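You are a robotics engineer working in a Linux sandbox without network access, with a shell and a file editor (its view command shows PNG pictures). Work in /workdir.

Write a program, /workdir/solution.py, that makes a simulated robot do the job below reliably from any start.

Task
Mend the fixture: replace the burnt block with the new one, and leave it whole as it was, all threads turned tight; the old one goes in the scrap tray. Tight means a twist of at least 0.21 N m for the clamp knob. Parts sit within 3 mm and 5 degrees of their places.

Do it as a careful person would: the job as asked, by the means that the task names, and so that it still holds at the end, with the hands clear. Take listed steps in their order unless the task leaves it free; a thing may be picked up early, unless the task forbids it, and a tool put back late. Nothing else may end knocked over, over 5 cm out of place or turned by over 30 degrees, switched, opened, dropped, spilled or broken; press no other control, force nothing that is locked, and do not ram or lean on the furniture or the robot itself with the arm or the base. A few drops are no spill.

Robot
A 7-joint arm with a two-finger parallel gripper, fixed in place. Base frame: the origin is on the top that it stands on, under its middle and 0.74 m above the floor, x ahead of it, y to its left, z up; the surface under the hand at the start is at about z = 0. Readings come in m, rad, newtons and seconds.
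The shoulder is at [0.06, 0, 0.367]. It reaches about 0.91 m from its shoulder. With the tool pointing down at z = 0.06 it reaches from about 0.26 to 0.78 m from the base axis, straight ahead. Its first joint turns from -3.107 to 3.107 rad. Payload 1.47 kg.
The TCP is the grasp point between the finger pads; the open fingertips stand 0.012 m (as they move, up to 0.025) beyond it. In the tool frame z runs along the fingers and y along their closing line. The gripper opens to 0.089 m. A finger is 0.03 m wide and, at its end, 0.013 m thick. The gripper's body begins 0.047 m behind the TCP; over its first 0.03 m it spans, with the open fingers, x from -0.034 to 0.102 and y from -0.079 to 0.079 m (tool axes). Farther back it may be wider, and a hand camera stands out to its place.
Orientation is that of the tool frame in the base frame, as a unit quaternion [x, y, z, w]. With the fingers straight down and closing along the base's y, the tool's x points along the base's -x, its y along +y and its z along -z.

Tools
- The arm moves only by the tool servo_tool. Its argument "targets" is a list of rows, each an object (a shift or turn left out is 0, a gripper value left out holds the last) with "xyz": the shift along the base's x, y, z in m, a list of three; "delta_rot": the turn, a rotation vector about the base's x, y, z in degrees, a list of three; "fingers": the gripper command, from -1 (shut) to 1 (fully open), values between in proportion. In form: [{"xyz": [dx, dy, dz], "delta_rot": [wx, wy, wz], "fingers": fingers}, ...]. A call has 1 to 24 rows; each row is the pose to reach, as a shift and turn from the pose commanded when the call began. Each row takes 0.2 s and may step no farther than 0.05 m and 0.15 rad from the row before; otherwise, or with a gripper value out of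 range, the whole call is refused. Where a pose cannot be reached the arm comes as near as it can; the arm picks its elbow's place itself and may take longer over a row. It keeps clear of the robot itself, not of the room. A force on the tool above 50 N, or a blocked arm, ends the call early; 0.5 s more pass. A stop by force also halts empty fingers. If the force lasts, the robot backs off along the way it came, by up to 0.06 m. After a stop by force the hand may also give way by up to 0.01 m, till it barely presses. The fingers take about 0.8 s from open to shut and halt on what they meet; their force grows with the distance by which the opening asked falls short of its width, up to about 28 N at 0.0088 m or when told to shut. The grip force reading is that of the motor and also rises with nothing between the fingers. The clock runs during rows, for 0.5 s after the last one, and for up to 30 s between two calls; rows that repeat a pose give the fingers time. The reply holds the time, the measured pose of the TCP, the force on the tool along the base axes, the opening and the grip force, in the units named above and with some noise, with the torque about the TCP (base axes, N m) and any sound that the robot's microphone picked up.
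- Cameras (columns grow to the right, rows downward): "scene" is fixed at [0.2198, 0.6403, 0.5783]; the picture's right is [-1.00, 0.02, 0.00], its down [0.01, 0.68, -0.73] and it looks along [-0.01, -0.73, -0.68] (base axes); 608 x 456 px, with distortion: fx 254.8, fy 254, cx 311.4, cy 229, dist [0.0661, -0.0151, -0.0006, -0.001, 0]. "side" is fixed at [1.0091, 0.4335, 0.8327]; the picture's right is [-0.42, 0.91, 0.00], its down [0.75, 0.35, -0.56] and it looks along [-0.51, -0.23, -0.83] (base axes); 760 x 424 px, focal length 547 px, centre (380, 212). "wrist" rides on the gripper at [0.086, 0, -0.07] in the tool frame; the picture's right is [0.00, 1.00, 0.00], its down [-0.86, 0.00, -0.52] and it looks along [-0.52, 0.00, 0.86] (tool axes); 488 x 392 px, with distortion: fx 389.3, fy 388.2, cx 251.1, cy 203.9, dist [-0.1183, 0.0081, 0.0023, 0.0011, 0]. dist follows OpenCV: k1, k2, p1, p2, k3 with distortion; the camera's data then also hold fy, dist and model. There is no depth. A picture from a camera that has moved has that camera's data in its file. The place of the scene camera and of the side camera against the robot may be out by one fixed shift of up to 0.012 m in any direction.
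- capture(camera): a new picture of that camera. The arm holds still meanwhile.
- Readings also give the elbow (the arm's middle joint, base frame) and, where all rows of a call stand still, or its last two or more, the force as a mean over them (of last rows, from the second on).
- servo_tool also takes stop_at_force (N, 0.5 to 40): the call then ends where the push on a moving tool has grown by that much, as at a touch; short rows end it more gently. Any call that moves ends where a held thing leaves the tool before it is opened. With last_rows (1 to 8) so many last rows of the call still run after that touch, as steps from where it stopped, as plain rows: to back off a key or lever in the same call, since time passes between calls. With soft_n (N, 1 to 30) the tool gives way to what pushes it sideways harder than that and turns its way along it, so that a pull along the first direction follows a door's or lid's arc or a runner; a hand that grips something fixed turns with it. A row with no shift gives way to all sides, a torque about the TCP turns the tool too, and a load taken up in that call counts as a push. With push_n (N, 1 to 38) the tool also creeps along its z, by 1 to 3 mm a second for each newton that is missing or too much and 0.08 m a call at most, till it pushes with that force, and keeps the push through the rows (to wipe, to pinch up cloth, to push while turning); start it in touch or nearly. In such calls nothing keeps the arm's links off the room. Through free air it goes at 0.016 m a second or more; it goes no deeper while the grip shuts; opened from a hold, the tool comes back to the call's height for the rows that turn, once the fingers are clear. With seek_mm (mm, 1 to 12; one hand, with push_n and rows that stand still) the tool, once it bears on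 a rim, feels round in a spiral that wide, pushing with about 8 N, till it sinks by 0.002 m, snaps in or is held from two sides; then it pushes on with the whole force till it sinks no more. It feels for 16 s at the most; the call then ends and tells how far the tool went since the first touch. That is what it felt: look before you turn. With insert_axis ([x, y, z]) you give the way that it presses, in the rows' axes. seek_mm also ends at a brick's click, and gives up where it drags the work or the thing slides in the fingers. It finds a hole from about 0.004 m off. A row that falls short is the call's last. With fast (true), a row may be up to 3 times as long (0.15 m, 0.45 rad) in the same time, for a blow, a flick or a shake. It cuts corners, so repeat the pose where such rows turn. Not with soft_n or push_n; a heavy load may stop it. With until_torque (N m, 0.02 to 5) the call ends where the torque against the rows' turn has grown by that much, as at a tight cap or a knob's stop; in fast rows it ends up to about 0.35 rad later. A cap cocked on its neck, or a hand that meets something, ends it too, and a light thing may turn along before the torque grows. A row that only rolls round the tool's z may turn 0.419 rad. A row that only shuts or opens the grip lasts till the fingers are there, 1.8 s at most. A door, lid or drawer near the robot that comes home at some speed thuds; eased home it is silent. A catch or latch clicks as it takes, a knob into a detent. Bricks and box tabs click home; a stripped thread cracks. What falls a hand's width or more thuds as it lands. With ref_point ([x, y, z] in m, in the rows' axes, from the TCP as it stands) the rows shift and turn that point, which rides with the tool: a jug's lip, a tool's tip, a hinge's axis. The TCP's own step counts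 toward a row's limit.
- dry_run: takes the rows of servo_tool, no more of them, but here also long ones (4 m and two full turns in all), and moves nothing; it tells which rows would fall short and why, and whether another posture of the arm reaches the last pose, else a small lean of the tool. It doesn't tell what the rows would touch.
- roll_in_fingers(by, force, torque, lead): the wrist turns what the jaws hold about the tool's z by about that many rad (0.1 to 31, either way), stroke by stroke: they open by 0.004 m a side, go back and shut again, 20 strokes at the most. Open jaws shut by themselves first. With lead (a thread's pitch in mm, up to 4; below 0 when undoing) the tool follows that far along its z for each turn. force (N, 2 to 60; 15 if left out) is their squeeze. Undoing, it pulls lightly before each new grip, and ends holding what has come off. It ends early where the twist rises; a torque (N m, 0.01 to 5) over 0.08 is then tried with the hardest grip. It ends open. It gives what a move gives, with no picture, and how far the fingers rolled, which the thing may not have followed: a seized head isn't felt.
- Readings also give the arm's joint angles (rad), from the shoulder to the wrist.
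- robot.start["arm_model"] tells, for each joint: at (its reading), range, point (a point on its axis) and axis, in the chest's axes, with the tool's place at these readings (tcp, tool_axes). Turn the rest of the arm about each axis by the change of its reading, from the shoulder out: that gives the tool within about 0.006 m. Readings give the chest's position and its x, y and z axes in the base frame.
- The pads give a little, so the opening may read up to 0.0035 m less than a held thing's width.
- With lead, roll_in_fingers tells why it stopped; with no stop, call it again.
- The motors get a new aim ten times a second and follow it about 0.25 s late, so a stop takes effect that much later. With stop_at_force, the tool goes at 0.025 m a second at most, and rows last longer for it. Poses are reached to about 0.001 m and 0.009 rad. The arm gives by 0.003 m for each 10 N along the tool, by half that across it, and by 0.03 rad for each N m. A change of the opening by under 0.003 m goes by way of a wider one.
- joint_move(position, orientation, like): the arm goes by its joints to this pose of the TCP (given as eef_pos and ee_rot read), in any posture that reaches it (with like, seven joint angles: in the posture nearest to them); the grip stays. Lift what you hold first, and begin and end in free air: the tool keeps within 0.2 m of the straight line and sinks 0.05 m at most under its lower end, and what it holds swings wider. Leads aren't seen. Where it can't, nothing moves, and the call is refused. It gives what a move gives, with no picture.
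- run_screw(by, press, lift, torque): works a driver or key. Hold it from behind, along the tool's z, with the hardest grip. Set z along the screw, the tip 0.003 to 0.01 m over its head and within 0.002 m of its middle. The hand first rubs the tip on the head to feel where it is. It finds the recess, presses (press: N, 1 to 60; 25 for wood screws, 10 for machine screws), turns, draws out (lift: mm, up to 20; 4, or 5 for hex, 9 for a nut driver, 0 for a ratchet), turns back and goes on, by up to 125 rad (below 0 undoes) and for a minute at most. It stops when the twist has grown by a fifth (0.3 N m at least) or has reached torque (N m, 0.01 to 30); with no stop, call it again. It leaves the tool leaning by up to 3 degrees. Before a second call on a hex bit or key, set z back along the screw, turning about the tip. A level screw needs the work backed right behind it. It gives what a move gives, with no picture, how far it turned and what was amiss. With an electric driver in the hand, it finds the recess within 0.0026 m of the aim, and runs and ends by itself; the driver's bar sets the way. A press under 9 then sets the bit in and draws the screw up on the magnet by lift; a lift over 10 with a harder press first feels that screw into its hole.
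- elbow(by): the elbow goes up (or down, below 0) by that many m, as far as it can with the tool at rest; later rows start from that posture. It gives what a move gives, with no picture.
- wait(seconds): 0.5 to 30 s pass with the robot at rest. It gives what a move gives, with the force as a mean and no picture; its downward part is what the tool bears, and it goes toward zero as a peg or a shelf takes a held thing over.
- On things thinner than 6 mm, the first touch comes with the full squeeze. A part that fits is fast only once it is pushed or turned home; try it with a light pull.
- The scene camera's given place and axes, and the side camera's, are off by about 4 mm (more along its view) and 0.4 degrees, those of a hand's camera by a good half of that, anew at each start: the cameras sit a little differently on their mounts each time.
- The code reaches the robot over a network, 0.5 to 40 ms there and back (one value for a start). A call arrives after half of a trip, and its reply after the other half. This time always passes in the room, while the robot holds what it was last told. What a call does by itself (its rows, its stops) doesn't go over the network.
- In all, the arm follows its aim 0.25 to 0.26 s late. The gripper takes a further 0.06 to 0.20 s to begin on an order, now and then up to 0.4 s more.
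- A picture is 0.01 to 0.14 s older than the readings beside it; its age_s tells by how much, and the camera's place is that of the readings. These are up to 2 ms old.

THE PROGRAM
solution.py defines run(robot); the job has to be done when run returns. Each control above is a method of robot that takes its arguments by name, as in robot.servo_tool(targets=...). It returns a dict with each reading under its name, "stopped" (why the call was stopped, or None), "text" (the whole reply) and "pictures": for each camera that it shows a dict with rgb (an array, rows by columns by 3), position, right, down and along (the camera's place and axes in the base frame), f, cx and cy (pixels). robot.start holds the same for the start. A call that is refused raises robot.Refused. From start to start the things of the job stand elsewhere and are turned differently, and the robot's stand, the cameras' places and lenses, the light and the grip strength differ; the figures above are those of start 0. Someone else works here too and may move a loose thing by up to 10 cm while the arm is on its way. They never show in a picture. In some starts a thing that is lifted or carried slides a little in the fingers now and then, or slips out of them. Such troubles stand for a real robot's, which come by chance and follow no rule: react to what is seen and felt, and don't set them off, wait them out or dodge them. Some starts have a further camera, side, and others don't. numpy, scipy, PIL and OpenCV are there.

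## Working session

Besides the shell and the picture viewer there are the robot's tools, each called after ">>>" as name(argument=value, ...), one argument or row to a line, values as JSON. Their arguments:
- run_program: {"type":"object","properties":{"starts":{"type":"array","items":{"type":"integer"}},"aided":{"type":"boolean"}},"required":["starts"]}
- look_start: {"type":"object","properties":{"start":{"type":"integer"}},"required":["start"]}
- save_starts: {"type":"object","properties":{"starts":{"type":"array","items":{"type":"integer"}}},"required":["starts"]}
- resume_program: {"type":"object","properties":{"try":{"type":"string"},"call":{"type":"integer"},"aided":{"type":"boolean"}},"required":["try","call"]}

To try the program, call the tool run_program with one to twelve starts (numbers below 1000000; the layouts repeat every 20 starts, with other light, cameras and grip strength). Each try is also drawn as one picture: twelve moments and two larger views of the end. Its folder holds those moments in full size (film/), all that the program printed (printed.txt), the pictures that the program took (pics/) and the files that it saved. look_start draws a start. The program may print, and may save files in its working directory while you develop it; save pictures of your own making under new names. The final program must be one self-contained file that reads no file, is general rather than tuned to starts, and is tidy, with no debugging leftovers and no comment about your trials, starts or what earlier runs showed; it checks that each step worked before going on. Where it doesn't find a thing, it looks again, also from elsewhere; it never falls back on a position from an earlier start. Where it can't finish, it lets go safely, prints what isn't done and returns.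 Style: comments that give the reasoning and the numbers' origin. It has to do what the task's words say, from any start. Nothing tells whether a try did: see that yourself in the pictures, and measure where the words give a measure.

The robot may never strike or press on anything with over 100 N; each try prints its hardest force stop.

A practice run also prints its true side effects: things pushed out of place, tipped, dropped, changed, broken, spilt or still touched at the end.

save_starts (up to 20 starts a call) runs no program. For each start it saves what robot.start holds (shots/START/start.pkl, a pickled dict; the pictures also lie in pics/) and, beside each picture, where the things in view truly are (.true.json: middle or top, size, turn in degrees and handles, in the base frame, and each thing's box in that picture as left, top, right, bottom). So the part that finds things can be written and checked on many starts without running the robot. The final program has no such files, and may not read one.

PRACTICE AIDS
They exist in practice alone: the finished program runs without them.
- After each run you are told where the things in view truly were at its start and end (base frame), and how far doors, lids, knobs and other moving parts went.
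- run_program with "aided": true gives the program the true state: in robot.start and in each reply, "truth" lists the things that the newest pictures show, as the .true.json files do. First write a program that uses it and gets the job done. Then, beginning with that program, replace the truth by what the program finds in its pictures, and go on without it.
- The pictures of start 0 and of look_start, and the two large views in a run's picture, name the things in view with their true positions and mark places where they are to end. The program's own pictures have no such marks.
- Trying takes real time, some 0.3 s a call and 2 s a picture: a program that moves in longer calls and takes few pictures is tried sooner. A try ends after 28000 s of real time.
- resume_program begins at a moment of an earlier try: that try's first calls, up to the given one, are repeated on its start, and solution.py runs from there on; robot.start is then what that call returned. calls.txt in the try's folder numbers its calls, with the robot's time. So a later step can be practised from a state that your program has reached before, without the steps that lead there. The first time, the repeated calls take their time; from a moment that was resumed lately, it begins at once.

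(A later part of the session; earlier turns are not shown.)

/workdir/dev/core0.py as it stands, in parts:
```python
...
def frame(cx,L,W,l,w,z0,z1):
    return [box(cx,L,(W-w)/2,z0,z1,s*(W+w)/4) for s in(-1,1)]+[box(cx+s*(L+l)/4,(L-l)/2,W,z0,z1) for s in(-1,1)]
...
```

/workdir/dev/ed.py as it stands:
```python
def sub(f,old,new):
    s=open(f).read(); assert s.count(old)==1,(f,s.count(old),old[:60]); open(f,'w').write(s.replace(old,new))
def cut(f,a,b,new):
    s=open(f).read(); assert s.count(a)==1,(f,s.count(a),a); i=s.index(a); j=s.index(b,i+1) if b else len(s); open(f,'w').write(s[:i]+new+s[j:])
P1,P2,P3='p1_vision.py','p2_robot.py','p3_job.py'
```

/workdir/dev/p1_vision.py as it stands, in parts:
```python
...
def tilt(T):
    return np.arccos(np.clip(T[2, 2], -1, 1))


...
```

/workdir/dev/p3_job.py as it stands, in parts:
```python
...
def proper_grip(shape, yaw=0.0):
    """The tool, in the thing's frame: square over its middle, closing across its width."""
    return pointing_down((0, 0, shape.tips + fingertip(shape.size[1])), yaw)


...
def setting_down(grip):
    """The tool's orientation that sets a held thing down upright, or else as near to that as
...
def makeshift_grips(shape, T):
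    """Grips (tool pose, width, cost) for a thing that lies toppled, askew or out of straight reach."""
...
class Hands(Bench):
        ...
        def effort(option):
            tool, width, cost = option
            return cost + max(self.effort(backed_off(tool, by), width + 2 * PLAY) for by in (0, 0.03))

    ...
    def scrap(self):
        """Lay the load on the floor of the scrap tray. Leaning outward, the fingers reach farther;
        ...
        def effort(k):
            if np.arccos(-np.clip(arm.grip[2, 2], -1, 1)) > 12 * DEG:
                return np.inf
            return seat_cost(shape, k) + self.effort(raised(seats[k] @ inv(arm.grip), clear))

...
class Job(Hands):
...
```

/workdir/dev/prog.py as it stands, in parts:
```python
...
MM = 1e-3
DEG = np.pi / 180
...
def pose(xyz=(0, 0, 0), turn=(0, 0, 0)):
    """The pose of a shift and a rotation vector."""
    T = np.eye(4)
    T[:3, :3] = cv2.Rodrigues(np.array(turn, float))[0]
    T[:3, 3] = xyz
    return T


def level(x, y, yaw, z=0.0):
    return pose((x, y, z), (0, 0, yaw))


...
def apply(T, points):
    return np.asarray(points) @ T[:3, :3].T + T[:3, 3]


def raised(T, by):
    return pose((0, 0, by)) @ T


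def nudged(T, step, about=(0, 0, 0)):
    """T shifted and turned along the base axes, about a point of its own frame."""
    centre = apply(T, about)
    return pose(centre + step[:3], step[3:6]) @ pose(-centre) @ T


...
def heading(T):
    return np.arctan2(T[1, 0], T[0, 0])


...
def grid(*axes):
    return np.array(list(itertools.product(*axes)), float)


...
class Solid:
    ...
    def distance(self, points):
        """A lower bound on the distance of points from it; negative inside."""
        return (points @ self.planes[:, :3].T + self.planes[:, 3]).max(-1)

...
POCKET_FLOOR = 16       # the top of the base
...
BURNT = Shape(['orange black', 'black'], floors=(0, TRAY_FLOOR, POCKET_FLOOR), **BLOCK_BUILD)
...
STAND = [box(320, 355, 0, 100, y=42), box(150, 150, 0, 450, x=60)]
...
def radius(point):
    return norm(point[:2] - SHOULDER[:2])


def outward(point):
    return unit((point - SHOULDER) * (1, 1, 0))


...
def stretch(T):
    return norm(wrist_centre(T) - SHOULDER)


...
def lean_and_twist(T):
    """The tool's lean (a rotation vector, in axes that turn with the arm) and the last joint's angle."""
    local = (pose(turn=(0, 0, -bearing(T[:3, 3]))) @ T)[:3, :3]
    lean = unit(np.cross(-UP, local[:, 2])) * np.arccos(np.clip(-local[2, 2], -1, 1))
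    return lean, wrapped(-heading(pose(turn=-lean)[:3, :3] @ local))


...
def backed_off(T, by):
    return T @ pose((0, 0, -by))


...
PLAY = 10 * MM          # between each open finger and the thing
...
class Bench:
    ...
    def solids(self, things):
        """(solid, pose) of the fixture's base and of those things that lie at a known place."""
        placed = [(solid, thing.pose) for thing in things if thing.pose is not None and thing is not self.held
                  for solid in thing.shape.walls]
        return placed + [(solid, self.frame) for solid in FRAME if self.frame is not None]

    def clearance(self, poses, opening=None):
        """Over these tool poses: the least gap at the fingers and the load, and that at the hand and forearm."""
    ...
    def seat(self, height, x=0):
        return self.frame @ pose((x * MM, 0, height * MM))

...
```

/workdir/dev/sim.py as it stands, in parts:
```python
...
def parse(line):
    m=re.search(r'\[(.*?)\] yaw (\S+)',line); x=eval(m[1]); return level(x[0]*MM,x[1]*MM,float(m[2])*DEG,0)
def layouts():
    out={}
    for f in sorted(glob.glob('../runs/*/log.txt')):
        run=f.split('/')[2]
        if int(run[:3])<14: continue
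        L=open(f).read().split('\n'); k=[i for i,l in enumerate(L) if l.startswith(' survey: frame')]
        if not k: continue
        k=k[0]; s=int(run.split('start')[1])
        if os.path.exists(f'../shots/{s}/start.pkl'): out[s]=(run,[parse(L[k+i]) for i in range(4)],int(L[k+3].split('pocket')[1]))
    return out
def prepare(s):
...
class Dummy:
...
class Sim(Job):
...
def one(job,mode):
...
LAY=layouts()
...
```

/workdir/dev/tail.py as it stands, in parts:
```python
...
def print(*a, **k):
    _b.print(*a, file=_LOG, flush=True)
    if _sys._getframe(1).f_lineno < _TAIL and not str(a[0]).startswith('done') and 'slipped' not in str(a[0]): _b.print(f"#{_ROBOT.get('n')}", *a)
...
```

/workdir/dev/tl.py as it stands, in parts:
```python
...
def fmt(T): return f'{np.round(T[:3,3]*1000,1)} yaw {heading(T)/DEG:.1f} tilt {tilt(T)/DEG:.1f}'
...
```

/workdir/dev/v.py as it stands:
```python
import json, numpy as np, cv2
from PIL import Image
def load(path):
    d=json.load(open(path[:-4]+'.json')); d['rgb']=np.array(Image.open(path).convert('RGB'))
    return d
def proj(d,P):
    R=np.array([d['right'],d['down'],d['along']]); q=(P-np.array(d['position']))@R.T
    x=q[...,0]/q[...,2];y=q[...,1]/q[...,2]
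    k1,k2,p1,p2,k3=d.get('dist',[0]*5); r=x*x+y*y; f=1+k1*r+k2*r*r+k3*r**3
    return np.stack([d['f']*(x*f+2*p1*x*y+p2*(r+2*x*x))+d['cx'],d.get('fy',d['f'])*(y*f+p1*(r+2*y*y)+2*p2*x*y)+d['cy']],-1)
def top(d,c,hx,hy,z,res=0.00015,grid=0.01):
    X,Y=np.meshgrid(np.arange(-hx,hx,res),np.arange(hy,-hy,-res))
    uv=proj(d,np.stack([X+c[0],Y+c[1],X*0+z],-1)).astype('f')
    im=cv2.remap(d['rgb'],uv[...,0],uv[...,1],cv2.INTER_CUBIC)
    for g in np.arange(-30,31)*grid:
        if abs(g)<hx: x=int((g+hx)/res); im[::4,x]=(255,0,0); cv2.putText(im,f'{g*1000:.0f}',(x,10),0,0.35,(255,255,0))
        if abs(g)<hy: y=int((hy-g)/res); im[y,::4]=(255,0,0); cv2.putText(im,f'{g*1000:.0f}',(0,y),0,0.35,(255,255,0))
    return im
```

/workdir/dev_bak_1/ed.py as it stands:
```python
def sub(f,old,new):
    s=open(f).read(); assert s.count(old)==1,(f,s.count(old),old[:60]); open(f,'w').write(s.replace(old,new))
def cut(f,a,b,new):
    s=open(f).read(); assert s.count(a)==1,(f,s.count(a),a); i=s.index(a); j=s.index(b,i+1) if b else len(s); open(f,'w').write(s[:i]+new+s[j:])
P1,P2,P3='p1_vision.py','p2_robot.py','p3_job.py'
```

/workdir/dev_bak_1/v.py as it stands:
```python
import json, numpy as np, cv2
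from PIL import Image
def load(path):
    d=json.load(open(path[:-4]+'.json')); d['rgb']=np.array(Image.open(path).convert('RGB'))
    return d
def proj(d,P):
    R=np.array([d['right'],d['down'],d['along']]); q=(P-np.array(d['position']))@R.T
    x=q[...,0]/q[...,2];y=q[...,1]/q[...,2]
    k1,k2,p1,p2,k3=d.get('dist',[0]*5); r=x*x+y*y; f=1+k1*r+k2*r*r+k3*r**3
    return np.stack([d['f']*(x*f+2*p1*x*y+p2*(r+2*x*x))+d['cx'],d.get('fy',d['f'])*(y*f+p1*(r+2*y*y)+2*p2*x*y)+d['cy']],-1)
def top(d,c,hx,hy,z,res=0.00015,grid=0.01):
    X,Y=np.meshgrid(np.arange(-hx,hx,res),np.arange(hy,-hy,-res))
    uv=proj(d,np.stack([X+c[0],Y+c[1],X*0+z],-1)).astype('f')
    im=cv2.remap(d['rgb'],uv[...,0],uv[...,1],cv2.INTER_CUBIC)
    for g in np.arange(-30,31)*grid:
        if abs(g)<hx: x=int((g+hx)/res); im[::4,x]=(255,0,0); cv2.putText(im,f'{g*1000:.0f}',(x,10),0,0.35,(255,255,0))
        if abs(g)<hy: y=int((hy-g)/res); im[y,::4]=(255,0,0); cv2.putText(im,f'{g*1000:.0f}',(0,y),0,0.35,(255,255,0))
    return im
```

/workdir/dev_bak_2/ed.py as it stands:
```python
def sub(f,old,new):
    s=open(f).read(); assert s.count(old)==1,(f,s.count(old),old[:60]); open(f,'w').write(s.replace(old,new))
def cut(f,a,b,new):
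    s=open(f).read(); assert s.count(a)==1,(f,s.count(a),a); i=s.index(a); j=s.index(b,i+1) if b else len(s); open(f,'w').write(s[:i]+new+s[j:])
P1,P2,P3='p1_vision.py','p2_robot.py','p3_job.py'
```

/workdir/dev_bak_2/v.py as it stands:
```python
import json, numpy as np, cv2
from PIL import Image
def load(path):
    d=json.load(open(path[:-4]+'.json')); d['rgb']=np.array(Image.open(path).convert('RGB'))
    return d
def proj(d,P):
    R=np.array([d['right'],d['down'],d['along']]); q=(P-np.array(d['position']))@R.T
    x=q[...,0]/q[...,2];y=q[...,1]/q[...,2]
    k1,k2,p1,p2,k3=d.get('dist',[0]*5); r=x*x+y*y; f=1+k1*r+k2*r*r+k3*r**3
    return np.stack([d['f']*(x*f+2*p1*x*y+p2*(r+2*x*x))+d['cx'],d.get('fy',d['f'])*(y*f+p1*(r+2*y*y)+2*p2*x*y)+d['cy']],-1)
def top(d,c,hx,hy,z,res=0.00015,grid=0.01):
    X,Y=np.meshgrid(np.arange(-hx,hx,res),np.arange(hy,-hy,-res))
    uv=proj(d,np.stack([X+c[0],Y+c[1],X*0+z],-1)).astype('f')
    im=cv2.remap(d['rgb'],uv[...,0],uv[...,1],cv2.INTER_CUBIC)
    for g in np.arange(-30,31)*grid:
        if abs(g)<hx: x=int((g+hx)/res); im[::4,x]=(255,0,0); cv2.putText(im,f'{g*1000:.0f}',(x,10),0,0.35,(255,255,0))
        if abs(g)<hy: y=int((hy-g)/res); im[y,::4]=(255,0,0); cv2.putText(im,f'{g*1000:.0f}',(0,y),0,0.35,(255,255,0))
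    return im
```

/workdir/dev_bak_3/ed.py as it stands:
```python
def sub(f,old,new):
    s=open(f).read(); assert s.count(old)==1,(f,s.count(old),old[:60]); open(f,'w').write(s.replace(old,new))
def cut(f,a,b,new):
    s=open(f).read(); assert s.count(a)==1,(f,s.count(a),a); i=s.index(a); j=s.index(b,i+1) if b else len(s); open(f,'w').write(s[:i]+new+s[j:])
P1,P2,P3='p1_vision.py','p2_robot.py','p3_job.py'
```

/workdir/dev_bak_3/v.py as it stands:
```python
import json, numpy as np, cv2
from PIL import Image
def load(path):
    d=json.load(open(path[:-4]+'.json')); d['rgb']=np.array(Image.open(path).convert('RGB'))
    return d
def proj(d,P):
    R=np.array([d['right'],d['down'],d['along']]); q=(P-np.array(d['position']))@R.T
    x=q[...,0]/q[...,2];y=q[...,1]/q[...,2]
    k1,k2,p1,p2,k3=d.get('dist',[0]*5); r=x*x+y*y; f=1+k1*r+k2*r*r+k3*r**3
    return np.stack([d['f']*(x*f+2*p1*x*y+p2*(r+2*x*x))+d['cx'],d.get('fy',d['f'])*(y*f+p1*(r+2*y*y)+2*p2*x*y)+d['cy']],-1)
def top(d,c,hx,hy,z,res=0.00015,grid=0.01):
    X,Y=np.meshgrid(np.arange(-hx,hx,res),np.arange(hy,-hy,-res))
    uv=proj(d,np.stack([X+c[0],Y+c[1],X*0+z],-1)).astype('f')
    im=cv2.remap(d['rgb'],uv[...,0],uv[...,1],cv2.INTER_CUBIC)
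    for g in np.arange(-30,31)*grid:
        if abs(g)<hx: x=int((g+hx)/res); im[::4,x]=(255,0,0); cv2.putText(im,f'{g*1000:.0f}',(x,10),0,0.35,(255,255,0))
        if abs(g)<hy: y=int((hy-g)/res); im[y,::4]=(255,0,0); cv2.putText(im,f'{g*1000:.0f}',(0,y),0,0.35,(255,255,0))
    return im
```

```bash
cd /workdir/dev; cat > t16.py <<'EOF'
import json,glob,numpy as np,os
rows={}
for d in sorted(glob.glob('../shots/*'),key=lambda d:int(d.split('/')[-1])):
    s=int(d.split('/')[-1]); T={}
    for f in glob.glob(d+'/pics/*.true.json'):
        j=json.load(open(f)); j=j if isinstance(j,list) else j.get('things',j)
        for t in j: T[t['name']]=t
    rows.setdefault(s%20,[]).append((s,T))
s,T=rows[0][0]; print({k:v for k,v in T.items()}.keys()); print(list(T.values())[0])
for l in sorted(rows):
    for s,T in rows[l]:
        print(l,s,' | '.join(f"{k[:10]} {np.round(np.array(t.get('middle',t.get('top')))[:2]*1000).astype(int).tolist()} {t.get('turn',t.get('turn_deg'))}" for k,t in sorted(T.items()) if any(w in k for w in ('tray','leaflet','new','base'))))
EOF
python3 t16.py
```

```text
dict_keys(['block', 'guide plate', 'clamp knob', 'burnt block', 'scrap', 'scrap tray', 'exchange stand'])
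{'name': 'block', 'centre': [0.756, 0.249, 0.01], 'size': [0.044, 0.03, 0.02], 'yaw': -113.0, 'tilt': 0, 'foot_top_z': [0.0, 0.02], 'box': [78, 280, 107, 302]}Traceback (most recent call last):
  File "/workdir/dev/t16.py", line 12, in <module>
    print(l,s,' | '.join(f"{k[:10]} {np.round(np.array(t.get('middle',t.get('top')))[:2]*1000).astype(int).tolist()} {t.get('turn',t.get('turn_deg'))}" for k,t in sorted(T.items()) if any(w in k for w in ('tray','leaflet','new','base'))))
              ~~~~~~~~~~^^^^^^^^^^^^^^^^^^^^^^^^^^^^^^^^^^^^^^^^^^^^^^^^^^^^^^^^^^^^^^^^^^^^^^^^^^^^^^^^^^^^^^^^^^^^^^^^^^^^^^^^^^^^^^^^^^^^^^^^^^^^^^^^^^^^^^^^^^^^^^^^^^^^^^^^^^^^^^^^^^^^^^^^^^^^^^^^^^^^^^^^^^^^^^^^^^^^^^^^^^^^^^^^^^^^^
  File "/workdir/dev/t16.py", line 12, in <genexpr>
    print(l,s,' | '.join(f"{k[:10]} {np.round(np.array(t.get('middle',t.get('top')))[:2]*1000).astype(int).tolist()} {t.get('turn',t.get('turn_deg'))}" for k,t in sorted(T.items()) if any(w in k for w in ('tray','leaflet','new','base'))))
                                              ~~~~~~~~~~~~~~~~~~~~~~~~~~~~~~~~~~~~~~^^^^
IndexError: too many indices for array: array is 0-dimensional, but 1 were indexed
```

```bash
cd /workdir/dev; cat > t16.py <<'EOF'
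import json,glob,numpy as np,os
rows={}
for d in sorted(glob.glob('../shots/*'),key=lambda d:int(d.split('/')[-1])):
    s=int(d.split('/')[-1]); T={}
    for f in glob.glob(d+'/pics/*.true.json'):
        j=json.load(open(f)); j=j if isinstance(j,list) else j.get('things',j)
        for t in j: T[t['name']]=t
    rows.setdefault(s%20,[]).append((s,T))
for l in sorted(rows):
    for s,T in rows[l]:
        print(l,s,' | '.join(f"{k[:5]} {np.round(np.array(t['centre'])[:2]*1000).astype(int).tolist()} {t.get('yaw')}" for k,t in sorted(T.items()) if k in ('scrap tray','exchange stand','guide plate','block')))
EOF
python3 t16.py
```

```text
0 0 block [756, 249] -113.0 | excha [738, 86] -160.0 | guide [520, 150] -180.0 | scrap [251, 218] -174.0
0 20 block [756, 249] -113.0 | guide [520, 150] -180.0 | scrap [251, 218] -174.0
1 1 block [278, 273] 7.0 | excha [339, 253] 90.0 | guide [250, 480] 90.0
1 21 block [278, 274] 7.0 | guide [250, 480] 90.0
2 2 block [537, 164] 9.0 | guide [520, 250] -180.0 | scrap [297, 347] -159.0
3 3 block [316, 388] -76.0 | excha [146, 219] 81.0 | guide [200, 430] 90.0
3 23 block [316, 388] -76.0 | excha [146, 219] 81.0 | guide [200, 430] 90.0
3 43 block [316, 388] -76.0 | guide [200, 430] 90.0
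3 63 block [316, 388] -76.0 | guide [200, 430] 90.0
3 83 block [316, 388] -76.0 | excha [146, 219] 81.0 | guide [200, 430] 90.0 | scrap [210, 735] 89.0
3 103 block [316, 388] -76.0 | excha [146, 219] 81.0 | guide [200, 430] 90.0
3 123 block [316, 388] -76.0 | excha [146, 219] 81.0 | guide [200, 430] 90.0
3 143 block [316, 388] -76.0 | excha [146, 219] 81.0 | guide [200, 430] 90.0
4 4 block [277, 143] -31.0 | guide [250, 480] 90.0
4 24 block [277, 143] -31.0 | excha [176, 301] 110.0 | guide [250, 480] 90.0
5 5 block [215, -662] -8.0 | guide [200, -470] 90.0 | scrap [100, -209] 55.0
5 25 block [215, -662] -8.0 | guide [200, -470] 90.0 | scrap [100, -209] 55.0
6 6 block [740, -7] -166.0 | guide [470, 200] -180.0
6 26 block [740, -7] -166.0 | guide [470, 200] -180.0 | scrap [279, 227] -177.0
7 7 block [200, -700] 27.0 | guide [250, -520] 90.0 | scrap [263, -324] 101.0
7 27 block [200, -700] 27.0 | guide [250, -520] 90.0 | scrap [262, -324] 101.0
8 8 block [239, -300] 94.0 | excha [290, -313] 8.0 | guide [480, -250] 0.0
8 28 block [239, -300] 94.0 | excha [290, -313] 8.0 | guide [480, -250] 0.0 | scrap [708, -207] 16.0
9 9 block [336, 221] 113.0 | excha [69, 196] 66.0 | guide [200, 430] 90.0
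9 29 block [336, 221] 113.0 | excha [69, 196] 66.0 | guide [200, 430] 90.0
10 10 block [282, 56] -119.0 | excha [200, 144] 22.0 | guide [445, 233] 45.0
10 30 block [282, 56] -119.0 | guide [445, 233] 45.0
11 11 block [667, 131] 39.0 | guide [420, 250] -180.0 | scrap [160, 290] 160.0
11 31 block [667, 131] 39.0 | excha [585, 132] -177.0 | guide [420, 250] -180.0
12 12 block [384, 238] -157.0 | excha [227, 135] 47.0 | guide [445, 163] 45.0 | scrap [652, 392] 47.0
12 32 block [384, 238] -157.0 | excha [227, 135] 47.0 | guide [445, 163] 45.0 | scrap [652, 392] 47.0
13 13 block [694, 338] 112.0 | guide [470, 250] -180.0 | scrap [183, 269] 170.0
13 33 block [694, 338] 112.0 | excha [658, 217] -168.0 | guide [470, 250] -180.0 | scrap [183, 269] 170.0
14 14 block [259, -728] 26.0 | excha [138, -636] 82.0 | guide [250, -520] 90.0
14 34 block [259, -728] 26.0 | excha [138, -636] 82.0 | guide [250, -520] 90.0 | scrap [274, -263] 74.0
15 15 block [505, 58] 44.0 | excha [187, 206] 48.0 | guide [445, 233] 45.0 | scrap [653, 365] 19.0
15 35 block [505, 58] 44.0 | guide [445, 233] 45.0
16 16 block [297, -206] -3.0 | excha [195, -237] -32.0 | guide [480, -250] 0.0
16 36 block [297, -206] -3.0 | guide [480, -250] 0.0
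17 17 block [197, -681] 81.0 | guide [250, -520] 90.0 | scrap [292, -233] 95.0
17 37 block [197, -681] 81.0 | guide [250, -520] 90.0 | scrap [292, -233] 95.0
18 18 block [483, 143] -111.0 | guide [520, 250] -180.0 | scrap [332, 209] -168.0
18 38 block [483, 143] -111.0 | guide [520, 250] -180.0 | scrap [332, 209] -168.0
19 19 block [197, 269] 161.0 | excha [213, 115] -2.0 | guide [430, 100] 0.0 | scrap [712, 132] -16.0
19 39 block [197, 269] 161.0 | guide [430, 100] 0.0
```

```bash
cd /workdir/dev; python3 - <<'EOF'
from ed import *
sub('sim.py',"""        if os.path.exists(f'../shots/{s}/start.pkl'): out[s]=(run,[parse(L[k+i]) for i in range(4)],int(L[k+3].split('pocket')[1]))""",
"""        try:
            P=[parse(L[k+i]) for i in range(4)]; t=[l for l in L if ' recognise' in l and 'scrap tray' in l]
            if t: P[2]=parse(t[-1])
            out[s%20]=(run,P,int(L[k+3].split('pocket')[1]))
        except Exception: pass""")
EOF
cat > t17.py <<'EOF'
# every layout, all poses jittered, grips a little off: does each step still find a way?
from sim import *
def go(a):
    s,seeds=a; prep=prepare(s); res=[]
    for seed in seeds:
        job=Sim(s,prep); rng=job.rng=np.random.default_rng(seed*100003+s)
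        for t in (job.tray,job.leaflet,job.new):
            t.pose=nudged(t.pose,np.r_[rng.uniform(-7,7,2)*MM,0,0,0,rng.uniform(-3,3)*DEG])
        job.disturb=lambda *a:None
        res+=[(s,seed,*o) for o in one(job,'move')]
    return res
if __name__=='__main__':
    from multiprocessing import Pool
    print(sorted(LAY))
    with Pool(2) as p: res=sum(p.map(go,[(s,range(int(sys.argv[1]),int(sys.argv[2]))) for s in sorted(LAY)],1),[])
    print(collections.Counter((r[2],sum(l.startswith('pick') for l in r[4]) if r[3] else 'FAIL') for r in res).most_common())
    for r in res:
        if not r[3] or any(l.startswith(('!','noview')) for l in r[4]) or sum(l.startswith('pick') for l in r[4])>1: print(r[:4],' '.join(r[4][:9]))
EOF
time OMP_NUM_THREADS=1 timeout 570 python3 t17.py 0 4
```

```text
[0, 1, 2, 3, 4, 5, 6, 7, 8, 9, 10, 11, 12, 13, 14, 15, 16, 17, 18, 19]
[(('knob off', 0), 80), (('plate off', 1), 80), (('scrap', 1), 80), (('plate', 1), 80), (('knob', 1), 80), (('new', 1), 57), (('new', 2), 23)]
(0, 0, 'new', True) pick44/15 down[569, 265]t0 pick30/0 seat
(0, 1, 'new', True) pick44/15 down[705, 145]t0 pick30/0 seat
(0, 2, 'new', True) pick44/15 down[674, 41]t0 pick30/0 seat
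(0, 3, 'new', True) pick44/15 down[704, 146]t0 pick30/0 seat
(6, 0, 'new', True) pick44/15 down[645, 145]t0 pick30/0 seat
(6, 1, 'new', True) pick44/8 down[645, 144]t0 pick30/0 seat
(6, 2, 'new', True) pick44/8 down[646, 145]t0 pick30/0 seat
(6, 3, 'new', True) pick44/15 down[661, 145]t0 pick30/0 seat
(7, 1, 'new', True) pick44/0 down[105, -605]t0 pick30/0 seat
(7, 2, 'new', True) pick44/8 down[90, -604]t0 pick30/0 seat
(7, 3, 'new', True) pick44/8 down[104, -605]t0 pick30/0 seat
(13, 0, 'new', True) pick44/8 down[645, 235]t0 pick30/0 seat
(13, 1, 'new', True) pick44/8 down[510, 370]t0 pick30/0 seat
(13, 2, 'new', True) pick44/8 down[630, 130]t0 pick30/0 seat
(13, 3, 'new', True) pick44/8 down[643, 236]t0 pick30/0 seat
(14, 0, 'new', True) pick44/15 down[105, -605]t0 pick30/0 seat
(14, 1, 'new', True) pick44/15 down[106, -605]t0 pick30/0 seat
(14, 2, 'new', True) pick44/15 down[89, -606]t0 pick30/0 seat
(14, 3, 'new', True) pick44/15 down[90, -606]t0 pick30/0 seat
(19, 0, 'new', True) pick44/15 down[151, 369]t0 pick30/0 seat
(19, 1, 'new', True) pick44/15 down[165, 385]t0 pick30/0 seat
(19, 2, 'new', True) pick44/15 down[150, 371]t0 pick30/0 seat
(19, 3, 'new', True) pick44/15 down[150, 370]t0 pick30/0 seat
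real	3m24.769s
user	6m13.543s
sys	0m0.663s
```

```bash
cd /workdir/dev; cat > t18.py <<'EOF'
from sim import *
def go(a):
    s,seed=a; job=Sim(s,prepare(s)); out=[]
    rng=job.rng=np.random.default_rng(seed)
    job.plate.pose=job.knob.pose=job.new.pose=None
    job.look=lambda at=None: Dummy()
    start=job.arm.tool
    n=0
    while n<25:
        a=rng.uniform(0,6.283); xy=job.frame[:2,3]+rng.uniform(.18,.32)*np.array([np.cos(a),np.sin(a)])
        T=level(*xy,rng.uniform(-3.14,3.14)); P=apply(T,grid(np.linspace(-65,65,7),np.linspace(-55,55,7),(2,))*MM)
        r=radius(T[:3,3])
        if .33<r<.62 or norm(xy)>.77 or r<.2 or STAND[0].distance(apply(T,(0,0,.002)))<.05: continue
        if job.outline.distance(P).max()>-.005 or min(solid.distance(apply(inv(S),P)).min() for solid,S in job.solids([job.leaflet]))<.01: continue
        n+=1
        job.tray.pose=T; job.held=job.burnt; job.arm.tool=raised(job.seat(POCKET_FLOOR,job.pocket)@proper_grip(BURNT),.03); job.arm.twist=lean_and_twist(job.arm.tool)[1]
        job.arm.grip=inv(proper_grip(BURNT)@pose(turn=(0,rng.uniform(-8,8)*DEG,0))); job.arm.opening=.03; job.failed=[]; job.log=[]; t=time.time()
        try: job.scrap(); res='ok'
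        except Trouble as e: res=str(e)[:50]
        out.append((s,np.round(xy*1000).astype(int).tolist(),round(heading(T)/DEG),res,round(time.time()-t,1)))
    return out
if __name__=='__main__':
    from multiprocessing import Pool
    with Pool(2) as p: res=sum(p.map(go,[(s,0) for s in sorted(LAY)],1),[])
    print(len(res),collections.Counter(r[3][:20] for r in res),'max time',max(r[4] for r in res))
    for r in res:
        if r[3]!='ok': print(r)
EOF
time OMP_NUM_THREADS=1 timeout 570 python3 t18.py
```

```text
500 Counter({'ok': 500}) max time 1.4
real	1m7.952s
user	2m8.704s
sys	0m0.512s
```

```bash
cd /workdir/dev; cat > t19.py <<'EOF'
from sim import *
import faulthandler
def go(a):
    s,mode,seeds=a; prep=prepare(s); res=[]
    for seed in seeds:
        faulthandler.dump_traceback_later(240,exit=False); t=time.time()
        job=Sim(s,prep); job.rng=np.random.default_rng(seed*100003+s)
        r=[(s,seed,*o) for o in one(job,mode)]; res+=r
        faulthandler.cancel_dump_traceback_later()
        builtins.print(s,seed,'%.0fs'%(time.time()-t),[(x[2],' '.join(x[4][:8])) for x in r if not x[3]],flush=True)
    return res
if __name__=='__main__':
    from multiprocessing import Pool
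    mode=sys.argv[1]; seeds=range(int(sys.argv[2]),int(sys.argv[3]))
    with Pool(2) as p: res=sum(p.map(go,[(s,mode,seeds) for s in sorted(LAY)],1),[])
    print(collections.Counter((r[2],sum(l.startswith('pick') for l in r[4]) if r[3] else 'FAIL') for r in res).most_common())
EOF
(OMP_NUM_THREADS=1 nohup python3 t19.py drop 0 3 > /tmp/sim3.txt 2>&1 &) ; sleep 1; echo started
```

```text
started
```

>>> run_program(
  starts=[213,205,211],
  aided=true,
)

```text
start 213: the program ran to its end; ended at 885 s after 307 calls; force stops 0; side effects: none; picture: runs/039_start213/film.png
truly, at the start (base frame, m): block middle [0.522, 0.25, 0.026], turned -180.0 degrees; block middle [0.694, 0.338, 0.01], turned 112.0 degrees; guide plate middle [0.47, 0.25, 0.036], turned -180.0 degrees; clamp knob middle [0.47, 0.25, 0.057], turned -180.0 degrees; burnt block middle [0.418, 0.25, 0.026], turned -180.0 degrees; scrap top [0.183, 0.269, 0.004], turned 170.0 degrees; fixture leaflet middle [0.472, -0.068, 0.133], turned 176.0 degrees; exchange stand middle [0.658, 0.217, 0.005], turned -168.0 degrees; scrap tray middle [0.183, 0.269, 0.014], turned 170.0 degrees
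truly, at the end (base frame, m): block middle [0.522, 0.25, 0.026], turned 180.0 degrees; block middle [0.418, 0.25, 0.026], turned 0.0 degrees; guide plate middle [0.469, 0.251, 0.036], turned 180.0 degrees; clamp knob middle [0.47, 0.25, 0.057], turned -90.0 degrees; burnt block middle [0.18, 0.273, 0.014], turned -99.0 degrees; scrap top [0.183, 0.269, 0.004], turned 170.0 degrees; exchange stand middle [0.658, 0.217, 0.005], turned -168.0 degrees; fixture leaflet middle [0.472, -0.068, 0.133], turned 176.0 degrees
#53 LOST knob z 0.070
#306 The fixture is mended; the knob took 0.36 N m.
cpu 38 calls 307

start 205: the program ran to its end; ended at 687 s after 254 calls; force stops 0; side effects: none; picture: runs/039_start205/film.png
truly, at the start (base frame, m): block middle [0.2, -0.522, 0.026], turned 90.0 degrees; block middle [0.215, -0.662, 0.01], turned -8.0 degrees; guide plate middle [0.2, -0.47, 0.036], turned 90.0 degrees; clamp knob middle [0.2, -0.47, 0.057], turned 90.0 degrees; burnt block middle [0.2, -0.418, 0.026], turned 90.0 degrees; scrap top [0.1, -0.209, 0.004], turned 55.0 degrees; scrap tray middle [0.1, -0.209, 0.014], turned 55.0 degrees
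truly, at the end (base frame, m): block middle [0.2, -0.522, 0.026], turned 90.0 degrees; block middle [0.2, -0.418, 0.026], turned -90.0 degrees; guide plate middle [0.2, -0.471, 0.036], turned 89.0 degrees; clamp knob middle [0.2, -0.47, 0.057], turned -19.0 degrees; burnt block middle [0.107, -0.224, 0.014], turned 142.0 degrees; scrap top [0.1, -0.209, 0.004], turned 55.0 degrees; fixture leaflet middle [-0.04, -0.586, 0.133], turned 87.0 degrees
#99 something lies where the burnt block was to go; trying again
#253 The fixture is mended; the knob took 0.37 N m.
cpu 36 calls 254

start 211: the program ran to its end; ended at 638 s after 238 calls; force stops 0; side effects: none; picture: runs/039_start211/film.png
truly, at the start (base frame, m): block middle [0.472, 0.25, 0.026], turned -180.0 degrees; block middle [0.667, 0.131, 0.01], turned 39.0 degrees; guide plate middle [0.42, 0.25, 0.036], turned -180.0 degrees; clamp knob middle [0.42, 0.25, 0.057], turned -180.0 degrees; burnt block middle [0.368, 0.25, 0.026], turned -180.0 degrees; scrap top [0.16, 0.29, 0.004], turned 160.0 degrees; fixture leaflet middle [0.449, -0.062, 0.133], turned -171.0 degrees; exchange stand middle [0.585, 0.132, 0.005], turned -177.0 degrees
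truly, at the end (base frame, m): block middle [0.472, 0.25, 0.026], turned 180.0 degrees; block middle [0.368, 0.25, 0.026], turned 0.0 degrees; guide plate middle [0.419, 0.25, 0.036], turned 179.0 degrees; clamp knob middle [0.42, 0.25, 0.057], turned 91.0 degrees; burnt block middle [0.159, 0.293, 0.014], turned -110.0 degrees; scrap top [0.16, 0.29, 0.004], turned 160.0 degrees; exchange stand middle [0.585, 0.132, 0.005], turned -177.0 degrees; fixture leaflet middle [0.449, -0.062, 0.133], turned -171.0 degrees; scrap tray middle [0.16, 0.29, 0.014], turned 160.0 degrees
#237 The fixture is mended; the knob took 0.36 N m.
cpu 28 calls 238
```

```bash
cd /workdir; grep -n -B14 -A14 "something lies" runs/039_start205/log.txt | cut -c1-330; sed -n 92,108p runs/039_start205/calls.txt | cut -c1-200; cat /tmp/sim3.txt | cut -c1-300
```

```text
81-   #86 t=301.3 elbow {'by': 0.035090695584129694} [0.0859, -0.2235, 0.183] j7 1.43 force: [-0.4, 0.2, 0.2] | wrist_torque: [-0.01, -0.02, -0.01] | width: 0.0735 | grasp_force: 0.0 | out of reach, approached as far as the arm can: row 1
82-      like 0.88 edges 0.88 colour 1.00
83- #87 recognise1 scrap tray 0.88 [101.0, -209.2, 0.0] yaw 55.0 tilt 0.0 ERR [1.0, -0.2, -0.2] dyaw 0.0 truetilt 0
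84-   #88 t=302.6 servo_tool {} [0.0859, -0.2235, 0.183] j7 1.43 force: [-0.3, 0.1, 0.2] | mean force: [0.34, 0.01, -0.05] | wrist_torque: [-0.01, 0.02, -0.01] | width: 0.0499 | grasp_force: 0.1
85-   #89 at [0.2007, -0.4167, 0.0714] [-0.513, 0.569, -0.663, 2.297, 0.757, 0.504, -0.216] lack 0.018
86-   #90 t=307.6 elbow {'by': 0.020910912274170853} [0.2002, -0.4168, 0.0713] j7 0.04 force: [-0.1, -0.2, 0.6] | wrist_torque: [0.03, -0.02, 0.01] | width: 0.0499 | grasp_force: 0.1
87-      like 0.94 edges 0.94 colour 0.96
88- #91 close_on burnt block [200.3, -417.4, 16.0] yaw 89.7 tilt 0.0 ERR [0.3, 0.6, 0.0] dyaw -0.3 truetilt 0 lean [-0. -0.  0.] twist 0.33 w 0.030
89-   #92 settled [ 0.3  0.1 -0.1] [-0.2  0.   0.1]
90-   #93 t=310.8 servo_tool {} [0.2003, -0.4174, 0.0478] j7 -0.00 force: [-0.8, -0.3, 0.3] | mean force: [-0.27, -0.16, 0.36] | wrist_torque: [0.03, 0.0, -0.02] | width: 0.03 | grasp_force: 28.0
91-   #95 at [0.1023, -0.2135, 0.0821] [-0.641, -0.005, -0.738, 2.95, -0.009, 0.401, 0.813] lack 0.002
92-      like 0.52 edges 0.52 colour 0.96
93- #96 grip burnt block True [-0.8 -0.2 25.7] pitch 28.5 ERR [-1.5, -4.3, 3.9] dyaw -5.3 truetilt 12
94-   #98 t=320.6 servo_tool {'stop_at_force': 4} [0.1074, -0.2021, 0.0426] j7 2.74 force: [-0.3, 0.2, 2.0] | wrist_torque: [0.0, -0.02, 0.06] | width: 0.03 | grasp_force: 28.0 | stopped in row 10: the force on the tool changed by as much as was asked; the commanded pose now lies on the row's line, as far along as the tool got
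95:something lies where the burnt block was to go; trying again
96-   #100 at [0.0974, -0.2273, 0.0817] [-1.091, 0.037, -0.431, 2.911, 0.845, 0.457, -1.646] lack -0.002
97-      like 0.45 edges 0.45 colour 0.74
98- #101 grip burnt block True [-0.4 -0.1 30.3] pitch 2.9 ERR [-0.2, 0.3, 1.6] dyaw 0.9 truetilt 19
99-   #103 t=332.7 servo_tool {'stop_at_force': 4} [0.1065, -0.2351, 0.0426] j7 -1.00 force: [-0.1, -0.5, 1.1] | wrist_torque: [-0.02, -0.01, 0.0] | width: 0.03 | grasp_force: 27.6 | stopped in row 10: the force on the tool changed by as much as was asked; the commanded pose now lies on the row's line, as far along as the tool g
100- #103 let_go burnt block [104.9, -223.1, 14.8] yaw 147.7 tilt 24.8
101-   #104 t=333.8 servo_tool {} [0.1061, -0.2343, 0.0429] j7 -1.00 force: [0.2, 0.2, 0.3] | mean force: [0.0, -0.13, 0.06] | wrist_torque: [-0.02, 0.01, 0.0] | width: 0.0499 | grasp_force: 0.0
102-   #106 t=336.6 servo_tool {} [0.1084, -0.2476, 0.074] j7 -0.93 force: [0.9, 0.1, -0.1] | mean force: [0.2, 0.15, -0.06] | wrist_torque: [0.0, -0.03, 0.01] | width: 0.0603 | grasp_force: 0.1
103-   #107 at [0.098, -0.2339, 0.1239] [-1.021, -0.316, -0.532, 3.053, -0.405, 0.396, -1.874] lack 0.006
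104-   #108 t=341.4 elbow {'by': 0.008530681049663365} [0.098, -0.234, 0.1239] j7 -1.87 force: [0.4, -0.5, -0.2] | wrist_torque: [0.04, 0.0, -0.02] | width: 0.0603 | grasp_force: 0.0
105-      like 0.43 edges 0.43 colour 0.82
106- #109 recognise1 burnt block 0.74 [107.7, -224.5, 4.0] yaw 142.2 tilt 0.0 ERR [0.7, -0.5, 0.0] dyaw 0.2 truetilt 0
107-   #110 at [0.1159, -0.2333, 0.1643] [-1.255, -0.496, -0.11, 3.032, -0.086, 0.611, -0.443] lack 0.001
108-      like 0.82 edges 0.82 colour 0.74
109- #111 recognise1 burnt block 0.82 [107.5, -223.7, 4.0] yaw 142.3 tilt 0.0 ERR [0.5, 0.3, 0.0] dyaw 0.3 truetilt 0
92 309.5 s servo_tool
93 310.8 s servo_tool
94 312.2 s servo_tool
95 315.7 s servo_tool
96 315.7 s capture
97 318.1 s servo_tool
98 320.6 s servo_tool
99 323.0 s servo_tool
100 327.8 s servo_tool
101 327.8 s capture
102 330.1 s servo_tool
103 332.7 s servo_tool
104 333.8 s servo_tool
105 335.7 s servo_tool
106 336.6 s servo_tool
107 340.6 s servo_tool
108 341.4 s elbow
0 0 23s []
1 0 27s []
1 1 25s []
0 1 44s []
1 2 44s []
0 2 43s []
2 0 26s [('new', 'drop[580, 155]t90d31 pick44/0 down[395, 170]t90 pick44/0 down[397, 171]t90 pick44/0 down[397, 170]t90 pick44/0')]
2 1 8s []
2 2 34s [('knob', 'drop[312, 192]t180d80 pick32/55 down[370, 259]t90 pick32/0 down[371, 245]t90 pick32/0 down[371, 245]t90 pick32/0')]
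3 0 93s []
4 0 69s []
4 1 28s [('knob', 'drop[162, 456]t90d27 pick32/8 down[122, 491]t90 pick32/0 down[123, 490]t90 pick32/0 down[121, 490]t90 pick32/0')]
3 1 69s []
3 2 44s []
4 2 69s []
5 0 15s []
6 0 45s [('knob', 'drop[415, 289]t90d28 pick32/0 down[415, 336]t90 pick32/0 down[415, 336]t90 pick32/0 down[416, 335]t90 pick32/0')]
5 1 50s []
6 1 34s []
5 2 73s []
7 0 27s []
6 2 92s []
8 0 19s []
7 1 58s []
7 2 31s []
8 1 89s []
```

```bash
cd /workdir/dev; grep -n "^SURE\|^LIKELY\|^FAINT\|SURE, " p1_vision.py; cat > t20.py <<'EOF'
from sim import *
s,seed=int(sys.argv[1]),int(sys.argv[2])
job=Sim(s,prepare(s)); job.rng=np.random.default_rng(seed*100003+s)
orig=Job.choose_grip; count=[0]
def cg(self,thing,seats):
    r=orig(self,thing,seats)
    if tilt(thing.pose)>.5 and norm(lean_and_twist(r[0])[0])<.05 and len([l for l in self.log if l.startswith('pick')])==2:
        builtins.print(thing.name,fmt(thing.pose),'axis',thing.pose[:3,2].round(2),'out',outward(thing.pose[:3,3]).round(2),'rad',radius(thing.pose[:3,3]))
        for t in self.things: builtins.print('   ',t.name,fmt(t.pose))
        seen=set()
        for T,w,c in makeshift_grips(thing.shape,thing.pose):
            q=setting_down(inv(T)@thing.pose)[1]
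            if q==0:
                lean,tw=lean_and_twist(T); f,room=self.clearance([T],w+2*PLAY)
                builtins.print('  q',q,'lean',(lean/DEG).round(),'tw %.2f stretch %.3f fine %.1f room %.1f cost %.1f eff %.2f'%(tw,stretch(T),f*1000,room*1000,c,self.effort(T,w+2*PLAY)), self.effort(backed_off(T,.03),w+2*PLAY))
        raise SystemExit
    return r
Sim.choose_grip=cg
one(job,'drop')
EOF
for a in "2 0" "2 2" "4 1" "6 0"; do OMP_NUM_THREADS=1 python3 t20.py $a | head -24; done; cut -c1-250 /tmp/sim3.txt | grep -v "\[\]$"
```

```text
523:SURE, LIKELY, FAINT = 0.85, 0.55, 0.35      # likeness of a clean match, a usable one, and one worth a second look
new block [396.6 170.7  15. ] yaw 114.5 tilt 90.0 axis [0.91 0.41 0.  ] out [ 0.89  0.45 -0.  ] rad 0.37738558845369263
    knob [345.1 204.6   0. ] yaw -151.5 tilt 0.0
    guide plate [494.7 368.3   0. ] yaw 0.2 tilt 0.0
    burnt block [286.9 342.5  15. ] yaw 110.9 tilt 90.0
    sound block [571.7 250.   16. ] yaw 0.2 tilt 0.0
    new block [396.6 170.7  15. ] yaw 114.5 tilt 90.0
    scrap tray [295.6 346.9   0. ] yaw 20.9 tilt 0.0
    leaflet [601.5 -14.2   0. ] yaw 171.9 tilt 0.0
  q 0 lean [ 2. 55. -0.] tw -3.10 stretch 0.581 fine 7.3 room -12.3 cost 2.4 eff inf inf
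  q 0 lean [ 2. 55. -0.] tw -3.10 stretch 0.583 fine 9.0 room -13.6 cost 2.7 eff inf inf
  q 0 lean [ 1. 35. -0.] tw 0.04 stretch 0.493 fine 7.4 room -16.9 cost 2.8 eff inf inf
  q 0 lean [ 1. 35. -0.] tw 0.04 stretch 0.493 fine 8.3 room -17.0 cost 3.0 eff inf inf
knob [371.4 244.5  16. ] yaw 150.2 tilt 90.0 axis [-0.72 -0.7   0.  ] out [ 0.79  0.62 -0.  ] rad 0.3959242418764371
    knob [371.4 244.5  16. ] yaw 150.2 tilt 90.0
    guide plate [519.7 249.8  30. ] yaw 0.2 tilt 0.0
    burnt block [295.  347.1   0. ] yaw -69.1 tilt 0.0
    sound block [571.7 250.   16. ] yaw 0.2 tilt 0.0
    new block [467.7 249.6  16. ] yaw 0.2 tilt 0.0
    scrap tray [295.6 346.9   0. ] yaw 20.9 tilt 0.0
    leaflet [601.5 -14.2   0. ] yaw 171.9 tilt 0.0
  q 0 lean [  4. -35.   0.] tw 3.03 stretch 0.239 fine 4.0 room 10.1 cost 1.1 eff inf inf
  q 0 lean [  4. -35.   0.] tw 3.03 stretch 0.240 fine 6.6 room 12.7 cost 1.6 eff inf inf
  q 0 lean [  4. -35.   0.] tw 3.03 stretch 0.239 fine 4.0 room 10.1 cost 2.0 eff inf inf
  q 0 lean [  4. -35.   0.] tw 3.03 stretch 0.240 fine 6.6 room 12.7 cost 2.5 eff inf inf
  q 0 lean [  4. -35.   0.] tw 3.03 stretch 0.239 fine 4.0 room 10.1 cost 2.9 eff inf inf
  q 0 lean [  4. -35.   0.] tw 3.03 stretch 0.237 fine 9.0 room 15.2 cost 1.8 eff inf inf
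  q 0 lean [  4. -35.   0.] tw 3.03 stretch 0.237 fine 9.9 room 16.0 cost 1.9 eff inf inf
  q 0 lean [  4. -35.   0.] tw 3.03 stretch 0.237 fine 9.0 room 15.2 cost 2.8 eff inf inf
  q 0 lean [  4. -35.   0.] tw 3.03 stretch 0.237 fine 9.9 room 16.0 cost 2.8 eff inf inf
  q 0 lean [  6. -55.   0.] tw -0.11 stretch 0.284 fine 3.3 room 8.3 cost 1.4 eff 3.18 inf
  q 0 lean [  6. -55.   0.] tw -0.11 stretch 0.284 fine 3.3 room 8.3 cost 2.3 eff 3.18 inf
  q 0 lean [  6. -55.   0.] tw -0.11 stretch 0.283 fine 4.5 room 8.9 cost 1.4 eff 3.16 inf
  q 0 lean [  6. -55.   0.] tw -0.11 stretch 0.284 fine 3.3 room 8.3 cost 3.2 eff 3.18 inf
  q 0 lean [  6. -55.   0.] tw -0.11 stretch 0.279 fine 8.7 room 8.4 cost 2.3 eff 3.18 inf
  q 0 lean [  6. -55.   0.] tw -0.11 stretch 0.279 fine 8.7 room 8.4 cost 2.0 eff 3.18 inf
  q 0 lean [  6. -55.   0.] tw -0.11 stretch 0.279 fine 8.7 room 8.4 cost 2.9 eff 3.18 inf
knob [122.6 490.   16. ] yaw -6.5 tilt 90.0 axis [-0.11 -0.99  0.  ] out [ 0.13  0.99 -0.  ] rad 0.49399709152975285
    knob [122.6 490.   16. ] yaw -6.5 tilt 90.0
    guide plate [250.2 480.2  30. ] yaw 89.7 tilt 0.0
    burnt block [242.8 706.3  15. ] yaw 171.4 tilt 90.0
    sound block [249.9 428.2  16. ] yaw 89.7 tilt 0.0
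    new block [250.5 532.2  16. ] yaw -90.3 tilt 0.0
    scrap tray [244.7 715.8   0. ] yaw 81.4 tilt 0.0
    leaflet [-52.2 425.4   0. ] yaw 108.2 tilt 0.0
  q 0 lean [  1. -35.   0.] tw 3.13 stretch 0.313 fine 4.0 room -29.5 cost 1.1 eff inf inf
  q 0 lean [  1. -35.   0.] tw 3.13 stretch 0.314 fine 6.6 room -26.9 cost 1.6 eff inf inf
  q 0 lean [  1. -35.   0.] tw 3.13 stretch 0.313 fine 4.0 room -29.5 cost 2.0 eff inf inf
  q 0 lean [  1. -35.   0.] tw 3.13 stretch 0.314 fine 6.6 room -26.9 cost 2.5 eff inf inf
  q 0 lean [  1. -35.   0.] tw 3.13 stretch 0.313 fine 4.0 room -29.5 cost 2.9 eff inf inf
  q 0 lean [  1. -35.   0.] tw 3.13 stretch 0.311 fine 9.0 room -26.3 cost 1.8 eff inf inf
  q 0 lean [  1. -35.   0.] tw 3.13 stretch 0.312 fine 9.9 room -25.5 cost 1.9 eff inf inf
  q 0 lean [  1. -35.   0.] tw 3.13 stretch 0.311 fine 9.0 room -26.3 cost 2.8 eff inf inf
  q 0 lean [  1. -35.   0.] tw 3.13 stretch 0.312 fine 9.9 room -25.5 cost 2.8 eff inf inf
  q 0 lean [  1. -55.   0.] tw -0.02 stretch 0.337 fine 3.3 room -52.5 cost 1.4 eff inf inf
  q 0 lean [  1. -55.   0.] tw -0.02 stretch 0.337 fine 3.3 room -52.5 cost 2.3 eff inf inf
  q 0 lean [  1. -55.   0.] tw -0.02 stretch 0.337 fine 4.5 room -53.4 cost 1.4 eff inf inf
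  q 0 lean [  1. -55.   0.] tw -0.02 stretch 0.337 fine 3.3 room -52.5 cost 3.2 eff inf inf
  q 0 lean [  1. -55.   0.] tw -0.02 stretch 0.333 fine 8.7 room -55.2 cost 2.3 eff inf inf
  q 0 lean [  1. -55.   0.] tw -0.02 stretch 0.333 fine 8.7 room -55.2 cost 2.0 eff inf inf
  q 0 lean [  1. -55.   0.] tw -0.02 stretch 0.333 fine 8.7 room -55.2 cost 2.9 eff inf inf
knob [415.1 336.1  16. ] yaw -44.6 tilt 90.0 axis [-0.7  -0.71  0.  ] out [ 0.73  0.69 -0.  ] rad 0.4889042757199538
    knob [415.1 336.1  16. ] yaw -44.6 tilt 90.0
    guide plate [469.3 200.3  30. ] yaw 0.2 tilt 0.0
    burnt block [278.4 227.    0. ] yaw -87.3 tilt 0.0
    sound block [521.3 200.5  16. ] yaw 0.2 tilt 0.0
    new block [417.3 200.1  16. ] yaw -179.8 tilt 0.0
    scrap tray [278.  226.9   0. ] yaw 2.7 tilt 0.0
    leaflet [434.  -25.9   0. ] yaw 176.0 tilt 0.0
  q 0 lean [  1. -35.   0.] tw 3.11 stretch 0.309 fine 4.0 room -5.7 cost 1.1 eff inf inf
  q 0 lean [  1. -35.   0.] tw 3.11 stretch 0.310 fine 6.6 room -3.1 cost 1.6 eff inf inf
  q 0 lean [  1. -35.   0.] tw 3.11 stretch 0.309 fine 4.0 room -5.7 cost 2.0 eff inf inf
  q 0 lean [  1. -35.   0.] tw 3.11 stretch 0.310 fine 6.6 room -3.1 cost 2.5 eff inf inf
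  q 0 lean [  1. -35.   0.] tw 3.11 stretch 0.309 fine 4.0 room -5.7 cost 2.9 eff inf inf
  q 0 lean [  1. -35.   0.] tw 3.11 stretch 0.307 fine 9.0 room -0.7 cost 1.8 eff inf inf
  q 0 lean [  1. -35.   0.] tw 3.11 stretch 0.308 fine 9.9 room 0.2 cost 1.9 eff inf inf
  q 0 lean [  1. -35.   0.] tw 3.11 stretch 0.307 fine 9.0 room -0.7 cost 2.8 eff inf inf
  q 0 lean [  1. -35.   0.] tw 3.11 stretch 0.308 fine 9.9 room 0.2 cost 2.8 eff inf inf
  q 0 lean [  2. -55.   0.] tw -0.04 stretch 0.334 fine 3.3 room -8.4 cost 1.4 eff inf 3.2231460261915634
  q 0 lean [  2. -55.   0.] tw -0.04 stretch 0.334 fine 3.3 room -8.4 cost 2.3 eff inf 3.2231460261915634
  q 0 lean [  2. -55.   0.] tw -0.04 stretch 0.334 fine 4.5 room -8.3 cost 1.4 eff inf 3.2143592997353942
  q 0 lean [  2. -55.   0.] tw -0.04 stretch 0.334 fine 3.3 room -8.4 cost 3.2 eff inf 3.2231460261915634
  q 0 lean [  2. -55.   0.] tw -0.04 stretch 0.330 fine 8.7 room -5.1 cost 2.3 eff inf 3.1117625770314445
  q 0 lean [  2. -55.   0.] tw -0.04 stretch 0.330 fine 8.7 room -5.1 cost 2.0 eff inf 3.1117625770314445
  q 0 lean [  2. -55.   0.] tw -0.04 stretch 0.330 fine 8.7 room -5.1 cost 2.9 eff inf 3.1117625770314445
2 0 26s [('new', 'drop[580, 155]t90d31 pick44/0 down[395, 170]t90 pick44/0 down[397, 171]t90 pick44/0 down[397, 170]t90 pick44/0')]
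2 2 34s [('knob', 'drop[312, 192]t180d80 pick32/55 down[370, 259]t90 pick32/0 down[371, 245]t90 pick32/0 down[371, 245]t90 pick32/0')]
4 1 28s [('knob', 'drop[162, 456]t90d27 pick32/8 down[122, 491]t90 pick32/0 down[123, 490]t90 pick32/0 down[121, 490]t90 pick32/0')]
6 0 45s [('knob', 'drop[415, 289]t90d28 pick32/0 down[415, 336]t90 pick32/0 down[415, 336]t90 pick32/0 down[416, 335]t90 pick32/0')]
9 1 23s [('knob', 'drop[262, 355]t90d3 !the fingers have no room at the kn !the fingers have no room at the kn !the fingers have no room at the kn !the fingers have no room at the kn !the fingers have no room at the kn !the fingers have no room at th
10 0 51s [('new', 'drop[340, 134]t180d25 pick44/35 down[290, 225]t90 pick44/0 down[75, 380]t90 pick44/0 down[76, 380]t90 pick44/0')]
11 0 58s [('knob', 'drop[329, 180]t90d11 pick32/0 down[433, 119]t90 pick32/0 down[435, 119]t90 pick32/0 down[435, 120]t90 pick32/0')]
```

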